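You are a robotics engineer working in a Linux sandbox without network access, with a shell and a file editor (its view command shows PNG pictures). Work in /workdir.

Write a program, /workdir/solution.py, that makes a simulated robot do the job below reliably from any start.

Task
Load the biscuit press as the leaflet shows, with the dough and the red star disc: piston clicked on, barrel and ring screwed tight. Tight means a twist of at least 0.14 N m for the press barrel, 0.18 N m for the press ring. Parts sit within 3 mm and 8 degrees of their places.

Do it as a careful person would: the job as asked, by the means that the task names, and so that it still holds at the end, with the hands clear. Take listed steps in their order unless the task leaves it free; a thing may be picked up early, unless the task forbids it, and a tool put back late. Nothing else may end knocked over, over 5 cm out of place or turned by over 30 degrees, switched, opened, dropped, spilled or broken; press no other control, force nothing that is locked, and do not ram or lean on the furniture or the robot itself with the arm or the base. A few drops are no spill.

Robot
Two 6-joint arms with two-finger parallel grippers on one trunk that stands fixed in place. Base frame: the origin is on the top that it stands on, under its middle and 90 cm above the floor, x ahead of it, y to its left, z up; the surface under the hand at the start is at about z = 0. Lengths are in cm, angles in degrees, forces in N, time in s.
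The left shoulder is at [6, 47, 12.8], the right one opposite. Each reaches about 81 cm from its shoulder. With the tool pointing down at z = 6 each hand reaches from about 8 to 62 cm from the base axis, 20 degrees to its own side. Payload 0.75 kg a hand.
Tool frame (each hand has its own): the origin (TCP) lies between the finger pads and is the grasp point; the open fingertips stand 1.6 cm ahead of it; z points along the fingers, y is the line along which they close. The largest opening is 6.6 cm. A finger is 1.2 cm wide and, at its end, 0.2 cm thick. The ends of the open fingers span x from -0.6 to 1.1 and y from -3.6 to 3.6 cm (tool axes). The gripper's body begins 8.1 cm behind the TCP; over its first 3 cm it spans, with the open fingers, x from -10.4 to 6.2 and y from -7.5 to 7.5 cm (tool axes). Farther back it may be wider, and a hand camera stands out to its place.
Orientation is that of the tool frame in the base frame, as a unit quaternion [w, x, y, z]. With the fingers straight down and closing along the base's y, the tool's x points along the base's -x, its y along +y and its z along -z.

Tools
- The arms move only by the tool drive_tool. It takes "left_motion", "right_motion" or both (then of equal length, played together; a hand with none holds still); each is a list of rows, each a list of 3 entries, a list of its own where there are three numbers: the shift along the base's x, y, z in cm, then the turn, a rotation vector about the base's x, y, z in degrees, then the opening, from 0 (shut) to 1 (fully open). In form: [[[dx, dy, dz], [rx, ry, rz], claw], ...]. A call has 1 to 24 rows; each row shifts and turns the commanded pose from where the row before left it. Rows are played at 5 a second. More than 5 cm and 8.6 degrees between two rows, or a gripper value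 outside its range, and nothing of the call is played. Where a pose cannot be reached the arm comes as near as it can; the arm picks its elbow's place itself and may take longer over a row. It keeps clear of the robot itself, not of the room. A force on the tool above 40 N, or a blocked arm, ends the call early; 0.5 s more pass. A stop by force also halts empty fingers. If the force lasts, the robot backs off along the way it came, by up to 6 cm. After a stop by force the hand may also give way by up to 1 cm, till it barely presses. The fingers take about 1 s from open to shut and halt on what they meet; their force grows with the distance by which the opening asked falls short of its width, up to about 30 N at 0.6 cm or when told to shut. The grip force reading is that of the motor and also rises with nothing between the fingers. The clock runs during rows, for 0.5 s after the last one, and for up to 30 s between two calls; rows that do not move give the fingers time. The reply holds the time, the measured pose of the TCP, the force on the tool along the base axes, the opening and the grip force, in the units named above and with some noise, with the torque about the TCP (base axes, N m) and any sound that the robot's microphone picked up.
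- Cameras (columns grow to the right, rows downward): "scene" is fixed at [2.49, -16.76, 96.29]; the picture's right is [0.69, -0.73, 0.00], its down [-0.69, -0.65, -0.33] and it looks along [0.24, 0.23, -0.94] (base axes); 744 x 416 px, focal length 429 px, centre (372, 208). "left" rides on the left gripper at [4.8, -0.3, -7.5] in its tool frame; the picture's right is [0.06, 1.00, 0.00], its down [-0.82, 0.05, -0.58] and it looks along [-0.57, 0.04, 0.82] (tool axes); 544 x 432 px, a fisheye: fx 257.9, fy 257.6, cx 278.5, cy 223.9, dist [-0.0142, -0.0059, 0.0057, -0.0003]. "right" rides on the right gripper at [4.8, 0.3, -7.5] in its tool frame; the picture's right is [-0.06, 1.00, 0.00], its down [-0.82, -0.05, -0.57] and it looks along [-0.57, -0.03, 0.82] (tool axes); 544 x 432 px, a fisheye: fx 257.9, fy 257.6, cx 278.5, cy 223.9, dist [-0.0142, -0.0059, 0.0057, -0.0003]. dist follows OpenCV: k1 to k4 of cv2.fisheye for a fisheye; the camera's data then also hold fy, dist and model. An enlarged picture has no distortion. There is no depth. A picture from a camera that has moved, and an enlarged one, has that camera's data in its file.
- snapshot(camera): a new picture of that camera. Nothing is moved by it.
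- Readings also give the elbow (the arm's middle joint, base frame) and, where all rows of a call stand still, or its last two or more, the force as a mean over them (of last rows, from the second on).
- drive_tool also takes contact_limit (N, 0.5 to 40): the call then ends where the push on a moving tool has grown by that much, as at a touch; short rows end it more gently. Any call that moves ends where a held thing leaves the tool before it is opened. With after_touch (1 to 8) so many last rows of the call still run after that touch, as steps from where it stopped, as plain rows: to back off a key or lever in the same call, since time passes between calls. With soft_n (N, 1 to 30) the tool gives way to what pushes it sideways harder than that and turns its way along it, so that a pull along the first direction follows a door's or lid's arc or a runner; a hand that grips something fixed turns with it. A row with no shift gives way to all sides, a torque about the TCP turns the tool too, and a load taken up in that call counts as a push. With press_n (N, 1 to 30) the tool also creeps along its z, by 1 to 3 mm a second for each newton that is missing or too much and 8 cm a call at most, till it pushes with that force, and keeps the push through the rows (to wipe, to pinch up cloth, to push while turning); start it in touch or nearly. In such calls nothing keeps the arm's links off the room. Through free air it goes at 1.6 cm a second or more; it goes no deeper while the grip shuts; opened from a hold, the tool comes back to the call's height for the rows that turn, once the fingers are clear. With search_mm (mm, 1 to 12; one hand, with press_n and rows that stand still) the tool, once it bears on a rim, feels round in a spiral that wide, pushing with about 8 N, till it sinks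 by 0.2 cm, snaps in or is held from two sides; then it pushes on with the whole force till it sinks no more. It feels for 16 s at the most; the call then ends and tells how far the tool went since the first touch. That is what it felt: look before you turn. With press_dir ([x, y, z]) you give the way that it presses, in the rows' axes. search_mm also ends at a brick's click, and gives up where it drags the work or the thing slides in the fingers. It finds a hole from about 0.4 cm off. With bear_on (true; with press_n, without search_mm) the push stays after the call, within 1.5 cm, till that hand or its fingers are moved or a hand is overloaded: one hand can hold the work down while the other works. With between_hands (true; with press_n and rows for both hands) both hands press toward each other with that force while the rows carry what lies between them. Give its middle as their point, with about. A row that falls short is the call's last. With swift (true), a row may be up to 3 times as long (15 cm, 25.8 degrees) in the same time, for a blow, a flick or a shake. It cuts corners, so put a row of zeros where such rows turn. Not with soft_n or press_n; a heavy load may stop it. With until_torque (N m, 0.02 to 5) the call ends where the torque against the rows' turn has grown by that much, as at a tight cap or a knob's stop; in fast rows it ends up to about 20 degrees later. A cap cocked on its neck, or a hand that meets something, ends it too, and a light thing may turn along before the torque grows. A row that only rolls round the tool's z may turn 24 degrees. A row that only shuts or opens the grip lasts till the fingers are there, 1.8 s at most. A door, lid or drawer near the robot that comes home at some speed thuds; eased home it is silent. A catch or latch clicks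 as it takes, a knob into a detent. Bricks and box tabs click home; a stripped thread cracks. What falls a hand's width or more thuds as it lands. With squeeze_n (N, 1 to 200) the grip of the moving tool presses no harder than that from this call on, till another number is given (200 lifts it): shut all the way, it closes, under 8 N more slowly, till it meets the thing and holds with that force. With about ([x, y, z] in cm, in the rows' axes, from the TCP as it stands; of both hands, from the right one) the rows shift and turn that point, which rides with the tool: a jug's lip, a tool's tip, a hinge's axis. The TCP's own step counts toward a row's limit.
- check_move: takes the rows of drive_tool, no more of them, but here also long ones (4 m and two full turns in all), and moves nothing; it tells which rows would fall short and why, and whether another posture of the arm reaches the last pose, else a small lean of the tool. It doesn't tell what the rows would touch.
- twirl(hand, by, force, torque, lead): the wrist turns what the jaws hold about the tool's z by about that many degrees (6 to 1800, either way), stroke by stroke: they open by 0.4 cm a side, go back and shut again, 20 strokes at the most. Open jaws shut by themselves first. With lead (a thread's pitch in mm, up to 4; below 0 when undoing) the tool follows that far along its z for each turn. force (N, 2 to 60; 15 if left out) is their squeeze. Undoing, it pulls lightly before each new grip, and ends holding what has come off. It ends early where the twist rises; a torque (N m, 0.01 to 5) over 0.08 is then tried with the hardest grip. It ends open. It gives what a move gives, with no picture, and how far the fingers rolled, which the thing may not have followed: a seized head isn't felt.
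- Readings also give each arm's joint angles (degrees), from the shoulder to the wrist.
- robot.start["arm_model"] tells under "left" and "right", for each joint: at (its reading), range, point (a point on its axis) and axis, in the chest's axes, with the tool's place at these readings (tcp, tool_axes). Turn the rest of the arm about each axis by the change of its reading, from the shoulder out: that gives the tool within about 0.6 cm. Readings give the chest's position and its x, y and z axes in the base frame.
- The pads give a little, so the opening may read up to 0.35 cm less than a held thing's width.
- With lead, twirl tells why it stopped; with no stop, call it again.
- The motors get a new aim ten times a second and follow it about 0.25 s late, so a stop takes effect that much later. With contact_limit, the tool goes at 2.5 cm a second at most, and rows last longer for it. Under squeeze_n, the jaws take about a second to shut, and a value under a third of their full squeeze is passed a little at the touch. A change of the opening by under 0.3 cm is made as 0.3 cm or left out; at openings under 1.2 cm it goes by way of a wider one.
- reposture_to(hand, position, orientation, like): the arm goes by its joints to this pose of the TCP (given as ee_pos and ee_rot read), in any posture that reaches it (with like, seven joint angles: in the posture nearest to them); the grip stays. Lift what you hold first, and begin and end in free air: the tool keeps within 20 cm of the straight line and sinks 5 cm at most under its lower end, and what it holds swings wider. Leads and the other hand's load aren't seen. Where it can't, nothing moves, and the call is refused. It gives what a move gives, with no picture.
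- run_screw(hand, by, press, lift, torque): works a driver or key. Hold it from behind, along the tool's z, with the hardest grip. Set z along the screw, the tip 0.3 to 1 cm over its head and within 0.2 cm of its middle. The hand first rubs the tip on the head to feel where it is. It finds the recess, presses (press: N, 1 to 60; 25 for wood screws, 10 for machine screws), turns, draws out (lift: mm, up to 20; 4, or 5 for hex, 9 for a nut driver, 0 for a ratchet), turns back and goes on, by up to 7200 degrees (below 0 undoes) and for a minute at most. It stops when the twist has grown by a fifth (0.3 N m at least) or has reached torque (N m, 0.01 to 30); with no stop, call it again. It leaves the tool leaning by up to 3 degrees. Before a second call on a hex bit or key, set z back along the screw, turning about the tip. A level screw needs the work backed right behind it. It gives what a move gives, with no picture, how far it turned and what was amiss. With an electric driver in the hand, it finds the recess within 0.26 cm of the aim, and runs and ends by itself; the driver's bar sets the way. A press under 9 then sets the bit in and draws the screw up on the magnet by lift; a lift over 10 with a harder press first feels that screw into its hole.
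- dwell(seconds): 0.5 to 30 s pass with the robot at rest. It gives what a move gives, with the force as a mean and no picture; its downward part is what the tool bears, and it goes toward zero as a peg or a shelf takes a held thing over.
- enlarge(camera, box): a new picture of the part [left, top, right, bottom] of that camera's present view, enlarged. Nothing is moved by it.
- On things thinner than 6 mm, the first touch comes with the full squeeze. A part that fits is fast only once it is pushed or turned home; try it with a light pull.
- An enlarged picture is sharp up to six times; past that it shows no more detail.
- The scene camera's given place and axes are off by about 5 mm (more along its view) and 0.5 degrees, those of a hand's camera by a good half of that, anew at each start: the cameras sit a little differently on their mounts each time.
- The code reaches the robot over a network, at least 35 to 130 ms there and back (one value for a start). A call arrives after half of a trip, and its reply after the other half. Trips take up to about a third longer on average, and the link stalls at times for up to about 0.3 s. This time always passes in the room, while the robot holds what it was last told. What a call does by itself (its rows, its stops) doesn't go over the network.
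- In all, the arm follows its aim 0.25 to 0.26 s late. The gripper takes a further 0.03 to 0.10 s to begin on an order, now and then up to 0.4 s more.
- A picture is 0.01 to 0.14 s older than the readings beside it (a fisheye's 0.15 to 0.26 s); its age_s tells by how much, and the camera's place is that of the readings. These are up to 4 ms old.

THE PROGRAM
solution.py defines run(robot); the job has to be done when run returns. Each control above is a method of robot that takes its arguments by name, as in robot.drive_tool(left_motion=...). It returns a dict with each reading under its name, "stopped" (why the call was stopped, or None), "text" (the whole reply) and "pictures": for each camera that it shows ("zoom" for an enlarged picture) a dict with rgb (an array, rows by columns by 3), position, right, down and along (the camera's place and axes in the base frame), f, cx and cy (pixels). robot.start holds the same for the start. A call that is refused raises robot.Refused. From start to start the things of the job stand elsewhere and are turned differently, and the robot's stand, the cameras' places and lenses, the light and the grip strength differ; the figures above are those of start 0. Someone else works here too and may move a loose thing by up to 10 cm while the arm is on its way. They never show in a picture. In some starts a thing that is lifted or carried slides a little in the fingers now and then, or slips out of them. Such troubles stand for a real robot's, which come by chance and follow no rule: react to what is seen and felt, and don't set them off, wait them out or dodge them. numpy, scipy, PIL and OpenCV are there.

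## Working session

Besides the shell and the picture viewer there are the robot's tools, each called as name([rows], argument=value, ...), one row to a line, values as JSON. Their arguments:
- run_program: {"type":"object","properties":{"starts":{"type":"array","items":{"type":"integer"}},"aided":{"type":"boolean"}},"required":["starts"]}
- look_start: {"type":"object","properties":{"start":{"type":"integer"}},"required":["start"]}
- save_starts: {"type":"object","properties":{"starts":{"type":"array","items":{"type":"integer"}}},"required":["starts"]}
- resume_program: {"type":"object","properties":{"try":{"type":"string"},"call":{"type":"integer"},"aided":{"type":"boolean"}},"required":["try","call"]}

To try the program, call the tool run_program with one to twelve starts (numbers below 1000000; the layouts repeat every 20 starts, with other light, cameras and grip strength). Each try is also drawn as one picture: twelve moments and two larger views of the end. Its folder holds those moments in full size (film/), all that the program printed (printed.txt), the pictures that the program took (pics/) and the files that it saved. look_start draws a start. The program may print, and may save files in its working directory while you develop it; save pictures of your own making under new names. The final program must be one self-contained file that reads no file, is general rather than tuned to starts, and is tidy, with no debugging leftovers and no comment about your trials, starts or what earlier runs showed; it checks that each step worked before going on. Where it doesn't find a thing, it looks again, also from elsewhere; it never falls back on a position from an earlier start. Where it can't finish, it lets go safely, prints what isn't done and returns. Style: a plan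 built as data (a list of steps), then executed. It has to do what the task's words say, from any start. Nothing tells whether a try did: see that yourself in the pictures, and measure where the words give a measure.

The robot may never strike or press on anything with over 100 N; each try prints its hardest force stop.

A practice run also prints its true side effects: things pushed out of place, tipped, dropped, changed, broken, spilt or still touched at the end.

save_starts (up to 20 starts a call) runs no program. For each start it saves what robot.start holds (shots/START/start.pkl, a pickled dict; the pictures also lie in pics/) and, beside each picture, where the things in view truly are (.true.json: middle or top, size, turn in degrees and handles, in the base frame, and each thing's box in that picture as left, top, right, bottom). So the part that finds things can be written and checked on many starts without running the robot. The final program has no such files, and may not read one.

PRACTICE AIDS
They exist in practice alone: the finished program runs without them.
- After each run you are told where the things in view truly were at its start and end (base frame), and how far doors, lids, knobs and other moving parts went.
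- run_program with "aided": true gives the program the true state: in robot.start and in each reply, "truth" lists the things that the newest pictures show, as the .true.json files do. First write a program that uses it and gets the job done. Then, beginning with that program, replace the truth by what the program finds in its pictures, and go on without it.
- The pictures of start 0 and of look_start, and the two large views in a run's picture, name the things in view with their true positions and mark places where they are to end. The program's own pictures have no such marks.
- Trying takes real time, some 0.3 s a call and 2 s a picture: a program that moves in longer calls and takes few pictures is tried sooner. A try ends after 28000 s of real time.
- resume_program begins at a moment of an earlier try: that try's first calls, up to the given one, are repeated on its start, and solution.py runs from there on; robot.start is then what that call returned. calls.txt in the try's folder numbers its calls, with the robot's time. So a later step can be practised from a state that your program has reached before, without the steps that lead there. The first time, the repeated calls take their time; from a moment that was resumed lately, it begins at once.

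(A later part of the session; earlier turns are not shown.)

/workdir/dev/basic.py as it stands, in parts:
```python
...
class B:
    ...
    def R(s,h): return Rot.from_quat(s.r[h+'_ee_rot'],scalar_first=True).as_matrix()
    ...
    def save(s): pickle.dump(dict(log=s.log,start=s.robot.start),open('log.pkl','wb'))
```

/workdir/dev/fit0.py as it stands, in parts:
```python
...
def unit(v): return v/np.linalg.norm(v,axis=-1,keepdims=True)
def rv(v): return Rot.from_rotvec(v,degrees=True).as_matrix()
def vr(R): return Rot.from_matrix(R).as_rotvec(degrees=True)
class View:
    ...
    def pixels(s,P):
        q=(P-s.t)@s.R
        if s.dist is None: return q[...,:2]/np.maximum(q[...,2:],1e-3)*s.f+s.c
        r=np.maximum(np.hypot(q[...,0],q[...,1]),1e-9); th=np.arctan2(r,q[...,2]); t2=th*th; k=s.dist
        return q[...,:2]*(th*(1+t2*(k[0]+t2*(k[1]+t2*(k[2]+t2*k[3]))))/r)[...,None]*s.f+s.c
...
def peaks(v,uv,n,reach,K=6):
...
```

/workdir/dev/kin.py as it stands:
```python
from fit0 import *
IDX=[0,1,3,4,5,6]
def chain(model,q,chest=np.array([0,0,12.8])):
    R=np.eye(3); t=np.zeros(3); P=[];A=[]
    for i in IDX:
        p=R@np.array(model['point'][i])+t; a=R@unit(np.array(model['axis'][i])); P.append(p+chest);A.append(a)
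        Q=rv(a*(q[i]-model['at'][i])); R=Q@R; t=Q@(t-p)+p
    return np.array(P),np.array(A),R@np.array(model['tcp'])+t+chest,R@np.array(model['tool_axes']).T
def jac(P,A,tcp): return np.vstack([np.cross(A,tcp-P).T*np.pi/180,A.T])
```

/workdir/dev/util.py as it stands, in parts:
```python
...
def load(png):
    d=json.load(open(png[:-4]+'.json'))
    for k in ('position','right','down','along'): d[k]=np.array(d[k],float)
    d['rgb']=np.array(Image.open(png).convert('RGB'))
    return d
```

View /workdir/pics/m.png

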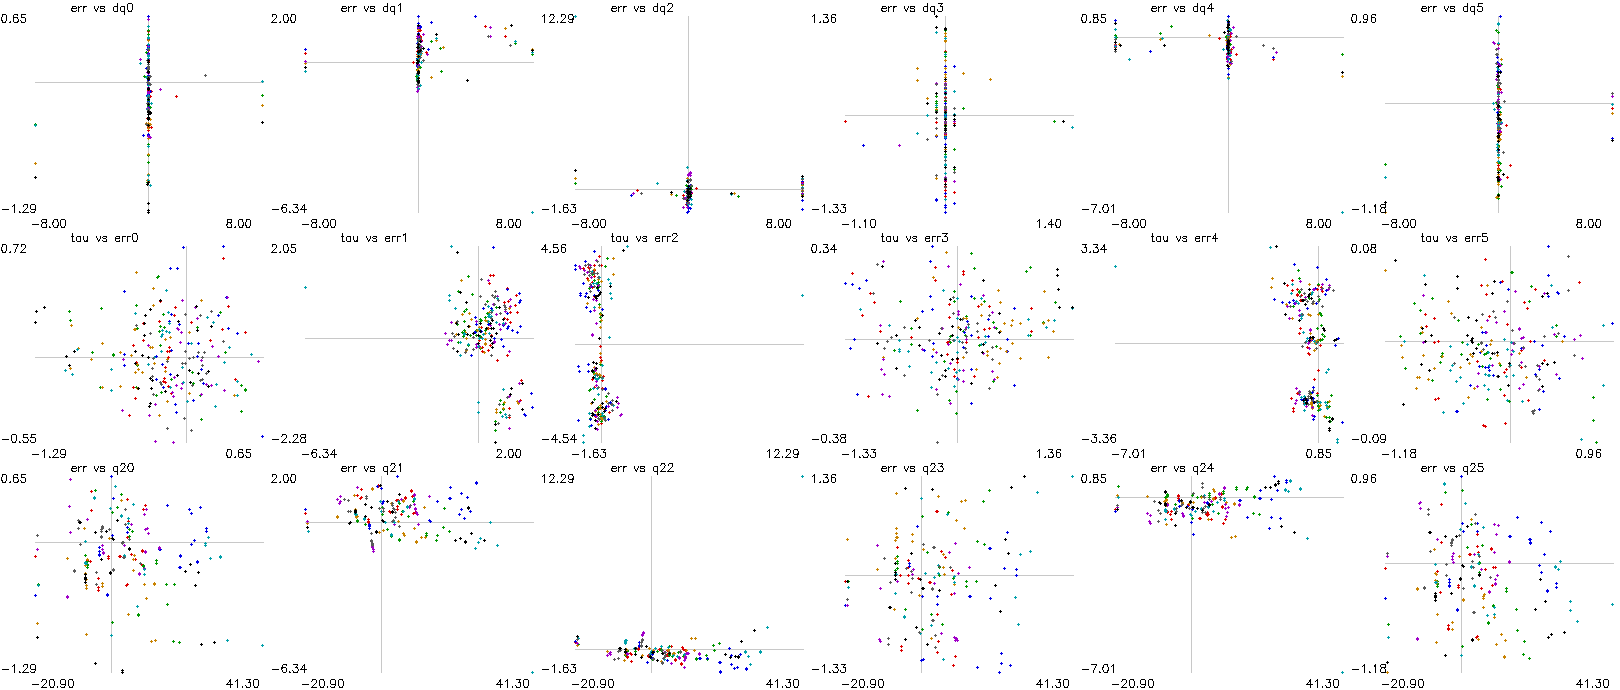

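```bash
cd /workdir; cat > dev/fr2.py <<'E'
import sys; sys.path.insert(0,'dev')
from kin import *; import pickle
D=pickle.load(open(f'runs/006_start0/log.pkl','rb')); h='left'; prev=None; n=0
for l in D['log']:
    if l['tag']!='move' or l['h']!=h: continue
    r=l['read']; q=np.array(r[h+'_joint angles']); P,A,_,_=chain(D['start']['arm_model'][h],q)
    tcp=np.array(r[h+'_ee_pos']); R=Rot.from_quat(r[h+'_ee_rot'],scalar_first=True).as_matrix()
    J=jac(P,A,tcp); d=np.r_[l['cmd'][0]-tcp,vr(l['cmd'][1]@R.T)]; e=np.linalg.solve(J,d)
    tau=J[:3].T@np.array(r[h+'_ft_force'])*180/np.pi/100+J[3:].T@np.array(r[h+'_torque'])
    if prev is not None: print('dq',np.round((q-prev)[IDX]).astype(int),'d',d[:3],'e',e,'tau',tau.round(1))
    prev=q; n+=1
    if n>36: break
E
python3 dev/fr2.py
```

```text
dq [ 0  0  0  0 -1  1] d [ 0.2   0.12 -0.05] e [-0.45  0.04  0.05  0.1  -0.03 -0.68] tau [-0.2 -0.  -2.1 -0.  -1.7 -0. ]
dq [0 0 0 0 0 0] d [ 0.2   0.09 -0.06] e [-0.48  0.13 -0.03  0.2   0.02 -0.7 ] tau [-0.4  0.3 -0.8 -0.1 -0.9 -0. ]
dq [0 0 0 0 0 0] d [ 0.25  0.1  -0.07] e [-0.45  0.08  0.04 -0.   -0.12 -0.68] tau [ 0.1  0.  -1.5 -0.1 -1.2  0. ]
dq [0 0 0 0 0 0] d [ 0.23  0.12 -0.07] e [-0.37  0.16 -0.05 -0.12  0.09 -0.71] tau [ 0.1 -0.2 -0.6 -0.1 -0.1 -0. ]
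dq [0 0 0 0 0 0] d [ 0.23  0.12 -0.07] e [-0.37  0.16 -0.05 -0.12  0.09 -0.71] tau [ 0.2 -0.3 -0.4 -0.   0.1  0. ]
dq [ 2  6 -8  0  1  1] d [ 0.01 -0.25 -0.36] e [ 0.16  0.67 -0.14  0.03 -0.12  0.4 ] tau [ 0.1  0.8  3.4  0.2  1.8 -0. ]
dq [  0   6  24   0 -30   0] d [ 0.03  0.03 -0.79] e [-0.1   1.13  0.12  0.07 -0.42 -0.24] tau [ 0.3 -1.7 -1.5  0.2  0.1  0.1]
dq [0 0 0 0 0 0] d [ 0.03  0.02 -0.77] e [-0.09  1.13  0.08  0.07 -0.38 -0.23] tau [ 0.3 -1.5 -1.7  0.2 -0.1  0. ]
dq [ 7 -3  5  0 -1  7] d [ 0.05 -0.13 -0.3 ] e [-0.09  0.26  0.3   0.2  -0.99 -0.07] tau [-0.2 -0.3 -4.   0.  -2.3  0. ]
dq [0 0 0 0 0 0] d [ 0.05 -0.18 -0.3 ] e [-0.12  0.36  0.17  0.32 -0.91 -0.27] tau [-0.2  0.2 -3.   0.  -1.9  0. ]
dq [ 0 -1 -1  0  2  0] d [ 0.13 -0.36  0.24] e [-0.09 -0.02 -0.49  0.22 -0.27 -0.18] tau [-0.4  2.4  1.4 -0.  -0.5  0. ]
dq [ -7   0   0   1   0 -57] d [ 0.34 -0.33 -0.13] e [ 0.05  0.59 -0.5  -0.55 -0.58  0.19] tau [ 0.2  1.3  2.2 -0.   0.5 -0. ]
dq [0 0 0 0 0 0] d [ 0.33 -0.31 -0.15] e [ 0.05  0.57 -0.43 -0.55 -0.63  0.19] tau [ 0.2  1.4  2.2  0.   0.5 -0. ]
dq [ 0 -3 -6  0 10  0] d [ 0.25 -0.31  0.32] e [ 0.25 -0.16 -0.46 -0.66 -0.47  0.34] tau [-0.   2.1  1.4  0.  -0.5  0. ]
dq [ 5  2 -4 -2  1 84] d [ 0.16 -0.49 -0.36] e [-0.34  1.19 -0.81  0.82 -0.24 -0.2 ] tau [-0.4  0.8  3.7 -0.3  1.9 -0.1]
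dq [0 0 0 0 0 1] d [ 0.19 -0.46 -0.39] e [-0.43  0.96 -0.46  0.87 -0.71 -0.8 ] tau [-0.3  0.7  3.7  0.   1.9  0. ]
dq [0 0 0 0 0 0] d [ 0.18 -0.45 -0.4 ] e [-0.42  0.94 -0.42  0.87 -0.73 -0.79] tau [-0.   0.5  3.1  0.1  1.7  0. ]
dq [  -5    0    0    2    0 -106] d [ 0.22 -0.21 -0.43] e [ 0.42  0.72 -0.08 -1.06 -0.67  0.32] tau [ 0.  -0.2  0.  -0.1  0.2 -0. ]
dq [0 0 0 0 0 0] d [ 0.22 -0.21 -0.42] e [ 0.42  0.71 -0.1  -1.06 -0.65  0.32] tau [-0.1 -0.5 -0.1 -0.2  0.4 -0. ]
dq [ 0  0 -2  0  3  0] d [ 0.18 -0.36  0.37] e [ 0.57 -0.09 -0.63 -1.01 -0.34  0.43] tau [ 0.2  2.1  1.4  0.  -0.4  0. ]
dq [-12 -10  11  -1  -2  58] d [ 0.11 -0.02 -0.18] e [-0.07  0.09  0.25 -0.1  -0.58  0.41] tau [-0.4 -0.1 -3.6 -0.2 -2.1  0. ]
dq [  0   5  11   0 -17   0] d [ 0.25 -0.14 -0.64] e [-0.14  1.53 -0.45 -0.04 -0.34 -0.24] tau [ 0.  -1.4 -2.  -0.1 -0.3 -0.1]
dq [0 0 0 0 0 0] d [ 0.28 -0.16 -0.62] e [-0.16  1.57 -0.55 -0.04 -0.29 -0.26] tau [ 0.  -0.9 -1.6 -0.1 -0.4 -0.1]
dq [ 7 -5  6  0  0  7] d [ 0.22 -0.19 -0.42] e [-0.1   1.   -0.19 -0.08 -0.72 -0.06] tau [-0.2  0.1 -3.  -0.2 -1.8 -0. ]
dq [0 0 0 0 0 0] d [ 0.29 -0.25 -0.37] e [-0.19  1.05 -0.35 -0.   -0.7  -0.31] tau [-0.2 -0.4 -3.4 -0.1 -1.7 -0. ]
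dq [ 0 -2 -1  0  3  0] d [ 0.49 -0.51  0.02] e [-0.24  0.98 -1.11  0.   -0.29 -0.35] tau [ 0.2  1.9  1.6  0.2 -0.4  0. ]
dq [ -8   2  -2   1   1 -58] d [ 0.47 -0.45 -0.33] e [ 0.5   1.47 -0.93 -0.98 -0.56  0.64] tau [-0.1  0.6  3.  -0.1  1.6  0. ]
dq [0 0 0 0 0 0] d [ 0.45 -0.43 -0.34] e [ 0.5   1.42 -0.86 -0.98 -0.58  0.64] tau [0.2 0.6 3.1 0.1 1.6 0.1]
dq [ 0 -3 -7  0 11  0] d [ 0.44 -0.29  0.1 ] e [ 0.38  0.17 -0.41 -0.98 -0.87  0.72] tau [ 0.1  1.9  1.5  0.1 -0.4  0. ]
dq [ 6  2 -3 -1  0 86] d [ 0.29 -0.47 -0.33] e [-0.15  1.21 -0.65  0.38 -0.54 -0.05] tau [-0.3  0.8  3.2 -0.1  1.6  0. ]
dq [0 0 0 0 0 0] d [ 0.29 -0.44 -0.35] e [-0.18  1.18 -0.58  0.38 -0.58 -0.2 ] tau [-0.1  0.6  2.9  0.   1.5  0. ]
dq [0 0 0 0 0 0] d [ 0.28 -0.43 -0.36] e [-0.18  1.16 -0.54  0.38 -0.6  -0.08] tau [-0.1  0.4  2.6  0.1  1.5  0.1]
dq [  -6    1   -1    1    0 -106] d [ 0.51 -0.3  -0.37] e [ 0.34  0.94 -0.31 -1.08 -1.1   0.28] tau [0.4 0.7 3.4 0.3 1.6 0.1]
dq [0 0 0 0 0 0] d [ 0.5  -0.29 -0.39] e [ 0.31  1.07 -0.41 -1.03 -0.9   0.23] tau [0.2 0.4 3.4 0.2 1.8 0. ]
dq [ 0  0 -5  0  6  0] d [ 0.35 -0.18  0.21] e [ 0.39 -0.31 -0.1  -1.04 -1.01  0.22] tau [ 0.2  1.9  1.3  0.2 -0.6  0. ]
dq [ -6  14 -18  -1   2  64] d [ 0.6  -0.2  -0.36] e [-0.24  1.34 -1.1  -0.26 -0.01  0.14] tau [-0.1  1.1  3.9  0.1  2.   0. ]
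```

```bash
cd /workdir
cat > dev/fing.py <<'E'
import sys; sys.path.insert(0,'dev')
from fit0 import *; import pickle
from scipy.optimize import least_squares
from PIL import Image
# mounts from the wrist-roll calibration (x, y) as priors
M={(0,'left'):(-.18,.04),(0,'right'):(-.25,-.09),(8,'left'):(-.03,.27),(8,'right'):(.12,.04),(17,'left'):(-.32,-.12),(17,'right'):(-.09,.2),(10,'left'):(.14,.02),(10,'right'):(-.18,.16)}
MR={(0,'left'):(-.15,-.15,0),(0,'right'):(.04,-.06,0),(8,'left'):(.1,-.05,0),(8,'right'):(.33,.14,0),(17,'left'):(.13,-.02,0),(17,'right'):(.24,.19,0),(10,'left'):(.07,.02,0),(10,'right'):(-.07,-.05,0)}
pics=[]
for k,(s,h) in enumerate(M):
    D=pickle.load(open(f'runs/006_start{s}/log.pkl','rb'))
    for l in D['log']:
        if l['tag'] in('finger 1','finger 0.75','finger 0.5') and l['h']==h:
            v=View(l['pic']); r=l['read']; tcp=np.array(r[h+'_ee_pos']); R=Rot.from_quat(r[h+'_ee_rot'],scalar_first=True).as_matrix()
            v.t0=R.T@(v.t-tcp); v.R0=R.T@v.R; pics.append((k,v,r[h+'_grip_width']))
print([ (p[1].t0.round(3),p[1].R0.round(3).T) for p in (pics[0],pics[3])])
def segs(g,w,sg):
    xa,xb,zt,sa,sb,th,so,y0,zb=g
    y=sg*(w/2+y0)
    return [(np.array([xa+.2*sa,y+sg*(th+.2*so),zt-.2]),np.array([xa+2.6*sa,y+sg*(th+2.6*so),zt-2.6])),
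            (np.array([xa-.1,y,zt]),np.array([xb+.1,y,zb])),
            (np.array([xb-.2*sb,y,zb-.2]),np.array([xb-3.5*sb,y,zb-3.5])),
            (np.array([xa+.3*sa,y,zt-.3]),np.array([xa+1.5*sa,y,zt-1.5]))]
def pts(g,w):
    X=[];T=[]
    for sg in(1,-1):
        for (a,b),n in zip(segs(g,w,sg),(20,10,20,8)):
            X.append(a+np.linspace(0,1,n)[:,None]*(b-a)); T.append(np.tile(unit(b-a),(n,1)))
    return np.vstack(X),np.vstack(T)
def setv(v,m): v.t=v.t0+m[:3]; v.R=rv(m[3:])@v.R0
g0=np.array([.6,-.6,1.6,.36,.36,.2,.42,0,1.6]); m0=np.array([[*M[k],0,*MR[k]] for k in M]); x=np.r_[g0,m0.ravel()]
for sig in(14,10,7,4,2,1,1):
    obs=[]
    for k,v,w in pics:
        setv(v,x[9:].reshape(-1,6)[k]); X,T=pts(x[:9],w); uv=v.pixels(X); t=unit(v.pixels(X+1e-3*T)-uv); n=np.stack([t[:,1],-t[:,0]],1)
        pos,W=peaks(v,uv,n,int(2.5*sig+2)); kk=W**3*np.exp(-.5*(pos/sig)**2); ks=kk.sum(1)
        ok=(uv>4).all(1)&(uv<540).all(1)
        obs.append((uv+n*((kk*pos).sum(1)/(ks+1e-9))[:,None],n,ok*ks/(ks+.1)))
    def res(x):
        out=[]
        for (k,v,w),(u,n,wt) in zip(pics,obs):
            setv(v,x[9:].reshape(-1,6)[k]); out.append(((v.pixels(pts(x[:9],w)[0])-u)*n).sum(1)*np.sqrt(wt)/sig)
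        return np.concatenate(out+[((x[9:].reshape(-1,6)-m0)/[.03,.03,.2,.15,.15,.2]).ravel(),(x[:9]-g0)/[.5,.5,.05,.2,.2,.2,.2,.2,.3]])
    f=least_squares(res,x,loss='soft_l1'); x=f.x; print(sig,x[:9].round(3),np.mean([o[2].mean() for o in obs]).round(2),np.median(np.abs(f.fun)).round(2))
print(np.hstack([x[9:].reshape(-1,6),m0[:,:2]]))
ims=[]
for k,v,w in (pics[2],pics[1],pics[11]):
    setv(v,x[9:].reshape(-1,6)[k]); im=(255*(v.rgb/255.)**.6).astype('u1')
    for q in v.pixels(pts(x[:9],w)[0]): cv2.circle(im,tuple(np.round(q).astype(int)),1,(0,255,0),-1)
    ims.append(im)
Image.fromarray(np.hstack(ims)).save('pics/m.png')
E
python3 dev/fing.py
```

```text
[(array([ 4.83, -0.3 , -7.51]), array([[ 0.06,  1.  ,  0.  ],
       [-0.82,  0.05, -0.58],
       [-0.57,  0.03,  0.82]])), (array([ 4.71,  0.32, -7.54]), array([[-0.06,  1.  , -0.  ],
       [-0.82, -0.05, -0.57],
       [-0.57, -0.03,  0.82]]))]
14 [ 0.7  -0.05  1.63  0.3   0.27 -0.03 -0.22  0.04  1.55] 0.84 0.21
10 [ 0.66 -0.36  1.64  0.31  0.13 -0.01 -0.23  0.1   1.7 ] 0.91 0.19
7 [ 0.68 -0.39  1.64  0.32  0.13 -0.02 -0.23  0.11  1.71] 0.9 0.19
4 [ 0.68 -0.38  1.64  0.33  0.13 -0.03 -0.21  0.11  1.68] 0.86 0.26
2 [ 0.69 -0.37  1.63  0.35  0.13 -0.02 -0.21  0.1   1.66] 0.8 0.38
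1 [ 0.71 -0.35  1.63  0.34  0.14 -0.02 -0.22  0.09  1.65] 0.68 0.58
1 [ 0.72 -0.34  1.62  0.35  0.14 -0.01 -0.22  0.09  1.64] 0.69 0.57
[[-0.25  0.09  0.04  0.02 -0.29 -0.21 -0.18  0.04]
 [-0.24 -0.17  0.05 -0.02 -0.23 -0.11 -0.25 -0.09]
 [ 0.01  0.24 -0.23  0.23 -0.01 -0.17 -0.03  0.27]
 [ 0.12  0.09 -0.59  0.37  0.12  0.29  0.12  0.04]
 [-0.38 -0.03  0.27  1.05 -0.03 -0.26 -0.32 -0.12]
 [-0.07  0.11 -0.68 -0.21  0.33  0.39 -0.09  0.2 ]
 [ 0.16 -0.05 -0.67  0.17 -0.01 -0.54  0.14  0.02]
 [-0.21  0.1   0.18 -0.32  0.28 -0.24 -0.18  0.16]]
```

View /workdir/pics/m.png

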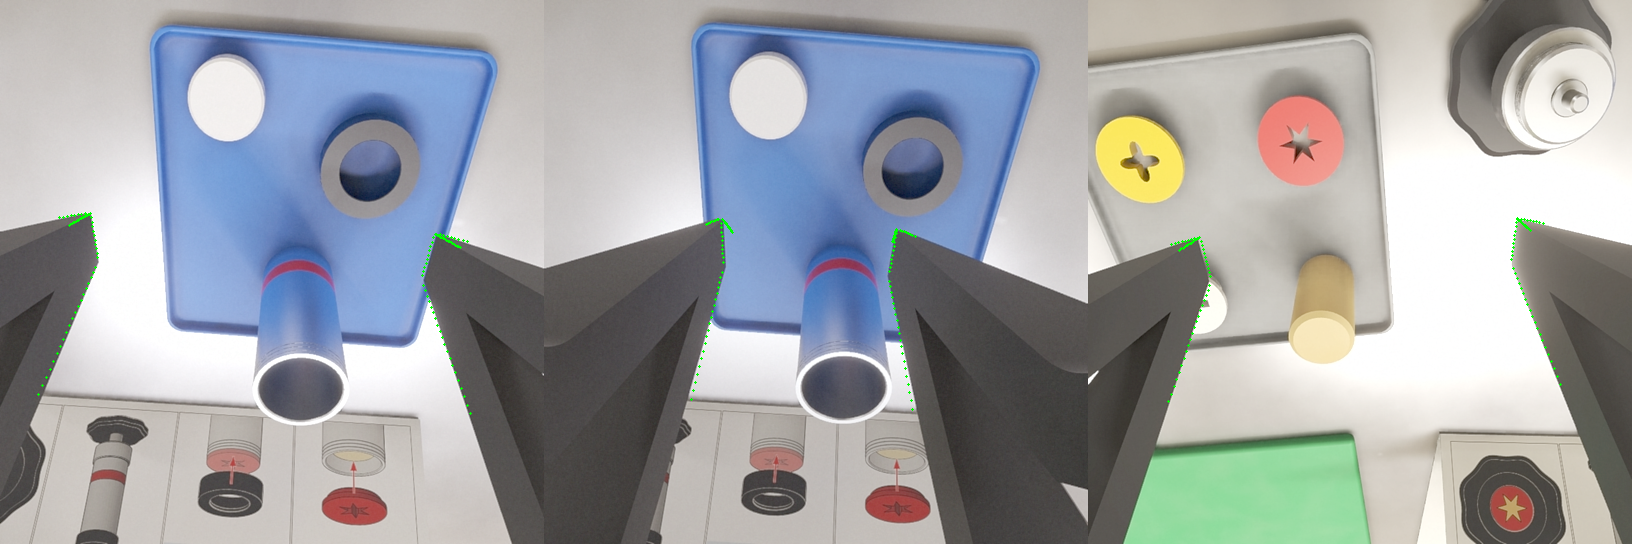

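```bash
cd /workdir; python3 - <<'E'
s=open('dev/fing.py').read()
a=s.index('def segs'); b=s.index('def pts')
s=s[:a]+'''def segs(g,w,sg):
    xa,xb,zt,sa,sb,th,so,y0,si=g
    y=sg*(w/2+y0)
    return [(np.array([xa+.2*sa,y+sg*(th+.2*so),zt-.2]),np.array([xa+3*sa,y+sg*(th+3*so),zt-3])),
            (np.array([xa-.15,y,zt]),np.array([xb+.1,y,zt])),
            (np.array([xb-.2*sb,y+sg*.2*si,zt-.2]),np.array([xb-3*sb,y+sg*3*si,zt-3])),
            (np.array([xa,y+sg*th*.3,zt]),np.array([xa,y+sg*th*.7,zt]))]
'''+s[b:]
s=s.replace('(20,10,20,8)','(20,10,20,2)').replace('g0=np.array([.6,-.6,1.6,.36,.36,.2,.42,0,1.6])','g0=np.array([.7,-.4,1.6,.3,.36,.15,.3,0,.03])').replace('[.5,.5,.05,.2,.2,.2,.2,.2,.3]','[.5,.5,.05,.2,.2,.1,.2,.1,.05]')
s=s.replace("pos,W=peaks(v,uv,n,int(2.5*sig+2));","pos,W=peaks(v,uv,n,int(2.5*sig+2)); W=W**(8 if sig>3 else 1);").replace('(14,10,7,4,2,1,1)','(25,20,14,10,7,4,2,1,1)').replace("print([ (p[1]","#")
open('dev/fing.py','w').write(s)
E
python3 dev/fing.py
```

```text
25 [ 0.76 -0.11  1.61  0.21  0.31  0.18  0.45 -0.01  0.09] 0.84 0.07
20 [ 0.77 -0.2   1.61  0.2   0.3   0.17  0.42 -0.    0.11] 0.83 0.07
14 [ 0.77 -0.21  1.6   0.19  0.36  0.17  0.45  0.01  0.13] 0.83 0.07
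10 [ 0.78 -0.21  1.6   0.19  0.39  0.17  0.46  0.01  0.12] 0.82 0.06
7 [ 0.8  -0.19  1.59  0.19  0.35  0.16  0.46  0.    0.1 ] 0.82 0.05
4 [ 0.82 -0.18  1.59  0.19  0.35  0.16  0.46 -0.    0.1 ] 0.81 0.08
2 [ 0.82 -0.17  1.59  0.19  0.36  0.16  0.46 -0.01  0.1 ] 0.84 0.16
1 [ 0.83 -0.17  1.59  0.19  0.36  0.16  0.46 -0.01  0.1 ] 0.82 0.27
1 [ 0.83 -0.17  1.59  0.19  0.36  0.16  0.46 -0.01  0.1 ] 0.82 0.27
[[-0.25  0.06  0.31 -0.09 -0.2  -0.22 -0.18  0.04]
 [-0.24 -0.15  0.29  0.06 -0.1  -0.12 -0.25 -0.09]
 [ 0.04  0.24  0.02  0.17 -0.04 -0.11 -0.03  0.27]
 [ 0.11  0.05 -0.3   0.23  0.21  0.1   0.12  0.04]
 [-0.38 -0.26  0.59 -0.24 -0.13 -0.77 -0.32 -0.12]
 [-0.03  0.2  -0.38  0.27  0.09  0.48 -0.09  0.2 ]
 [ 0.13 -0.03 -0.43  0.15  0.26 -0.28  0.14  0.02]
 [-0.17  0.12  0.54 -0.34 -0.01 -0.07 -0.18  0.16]]
```

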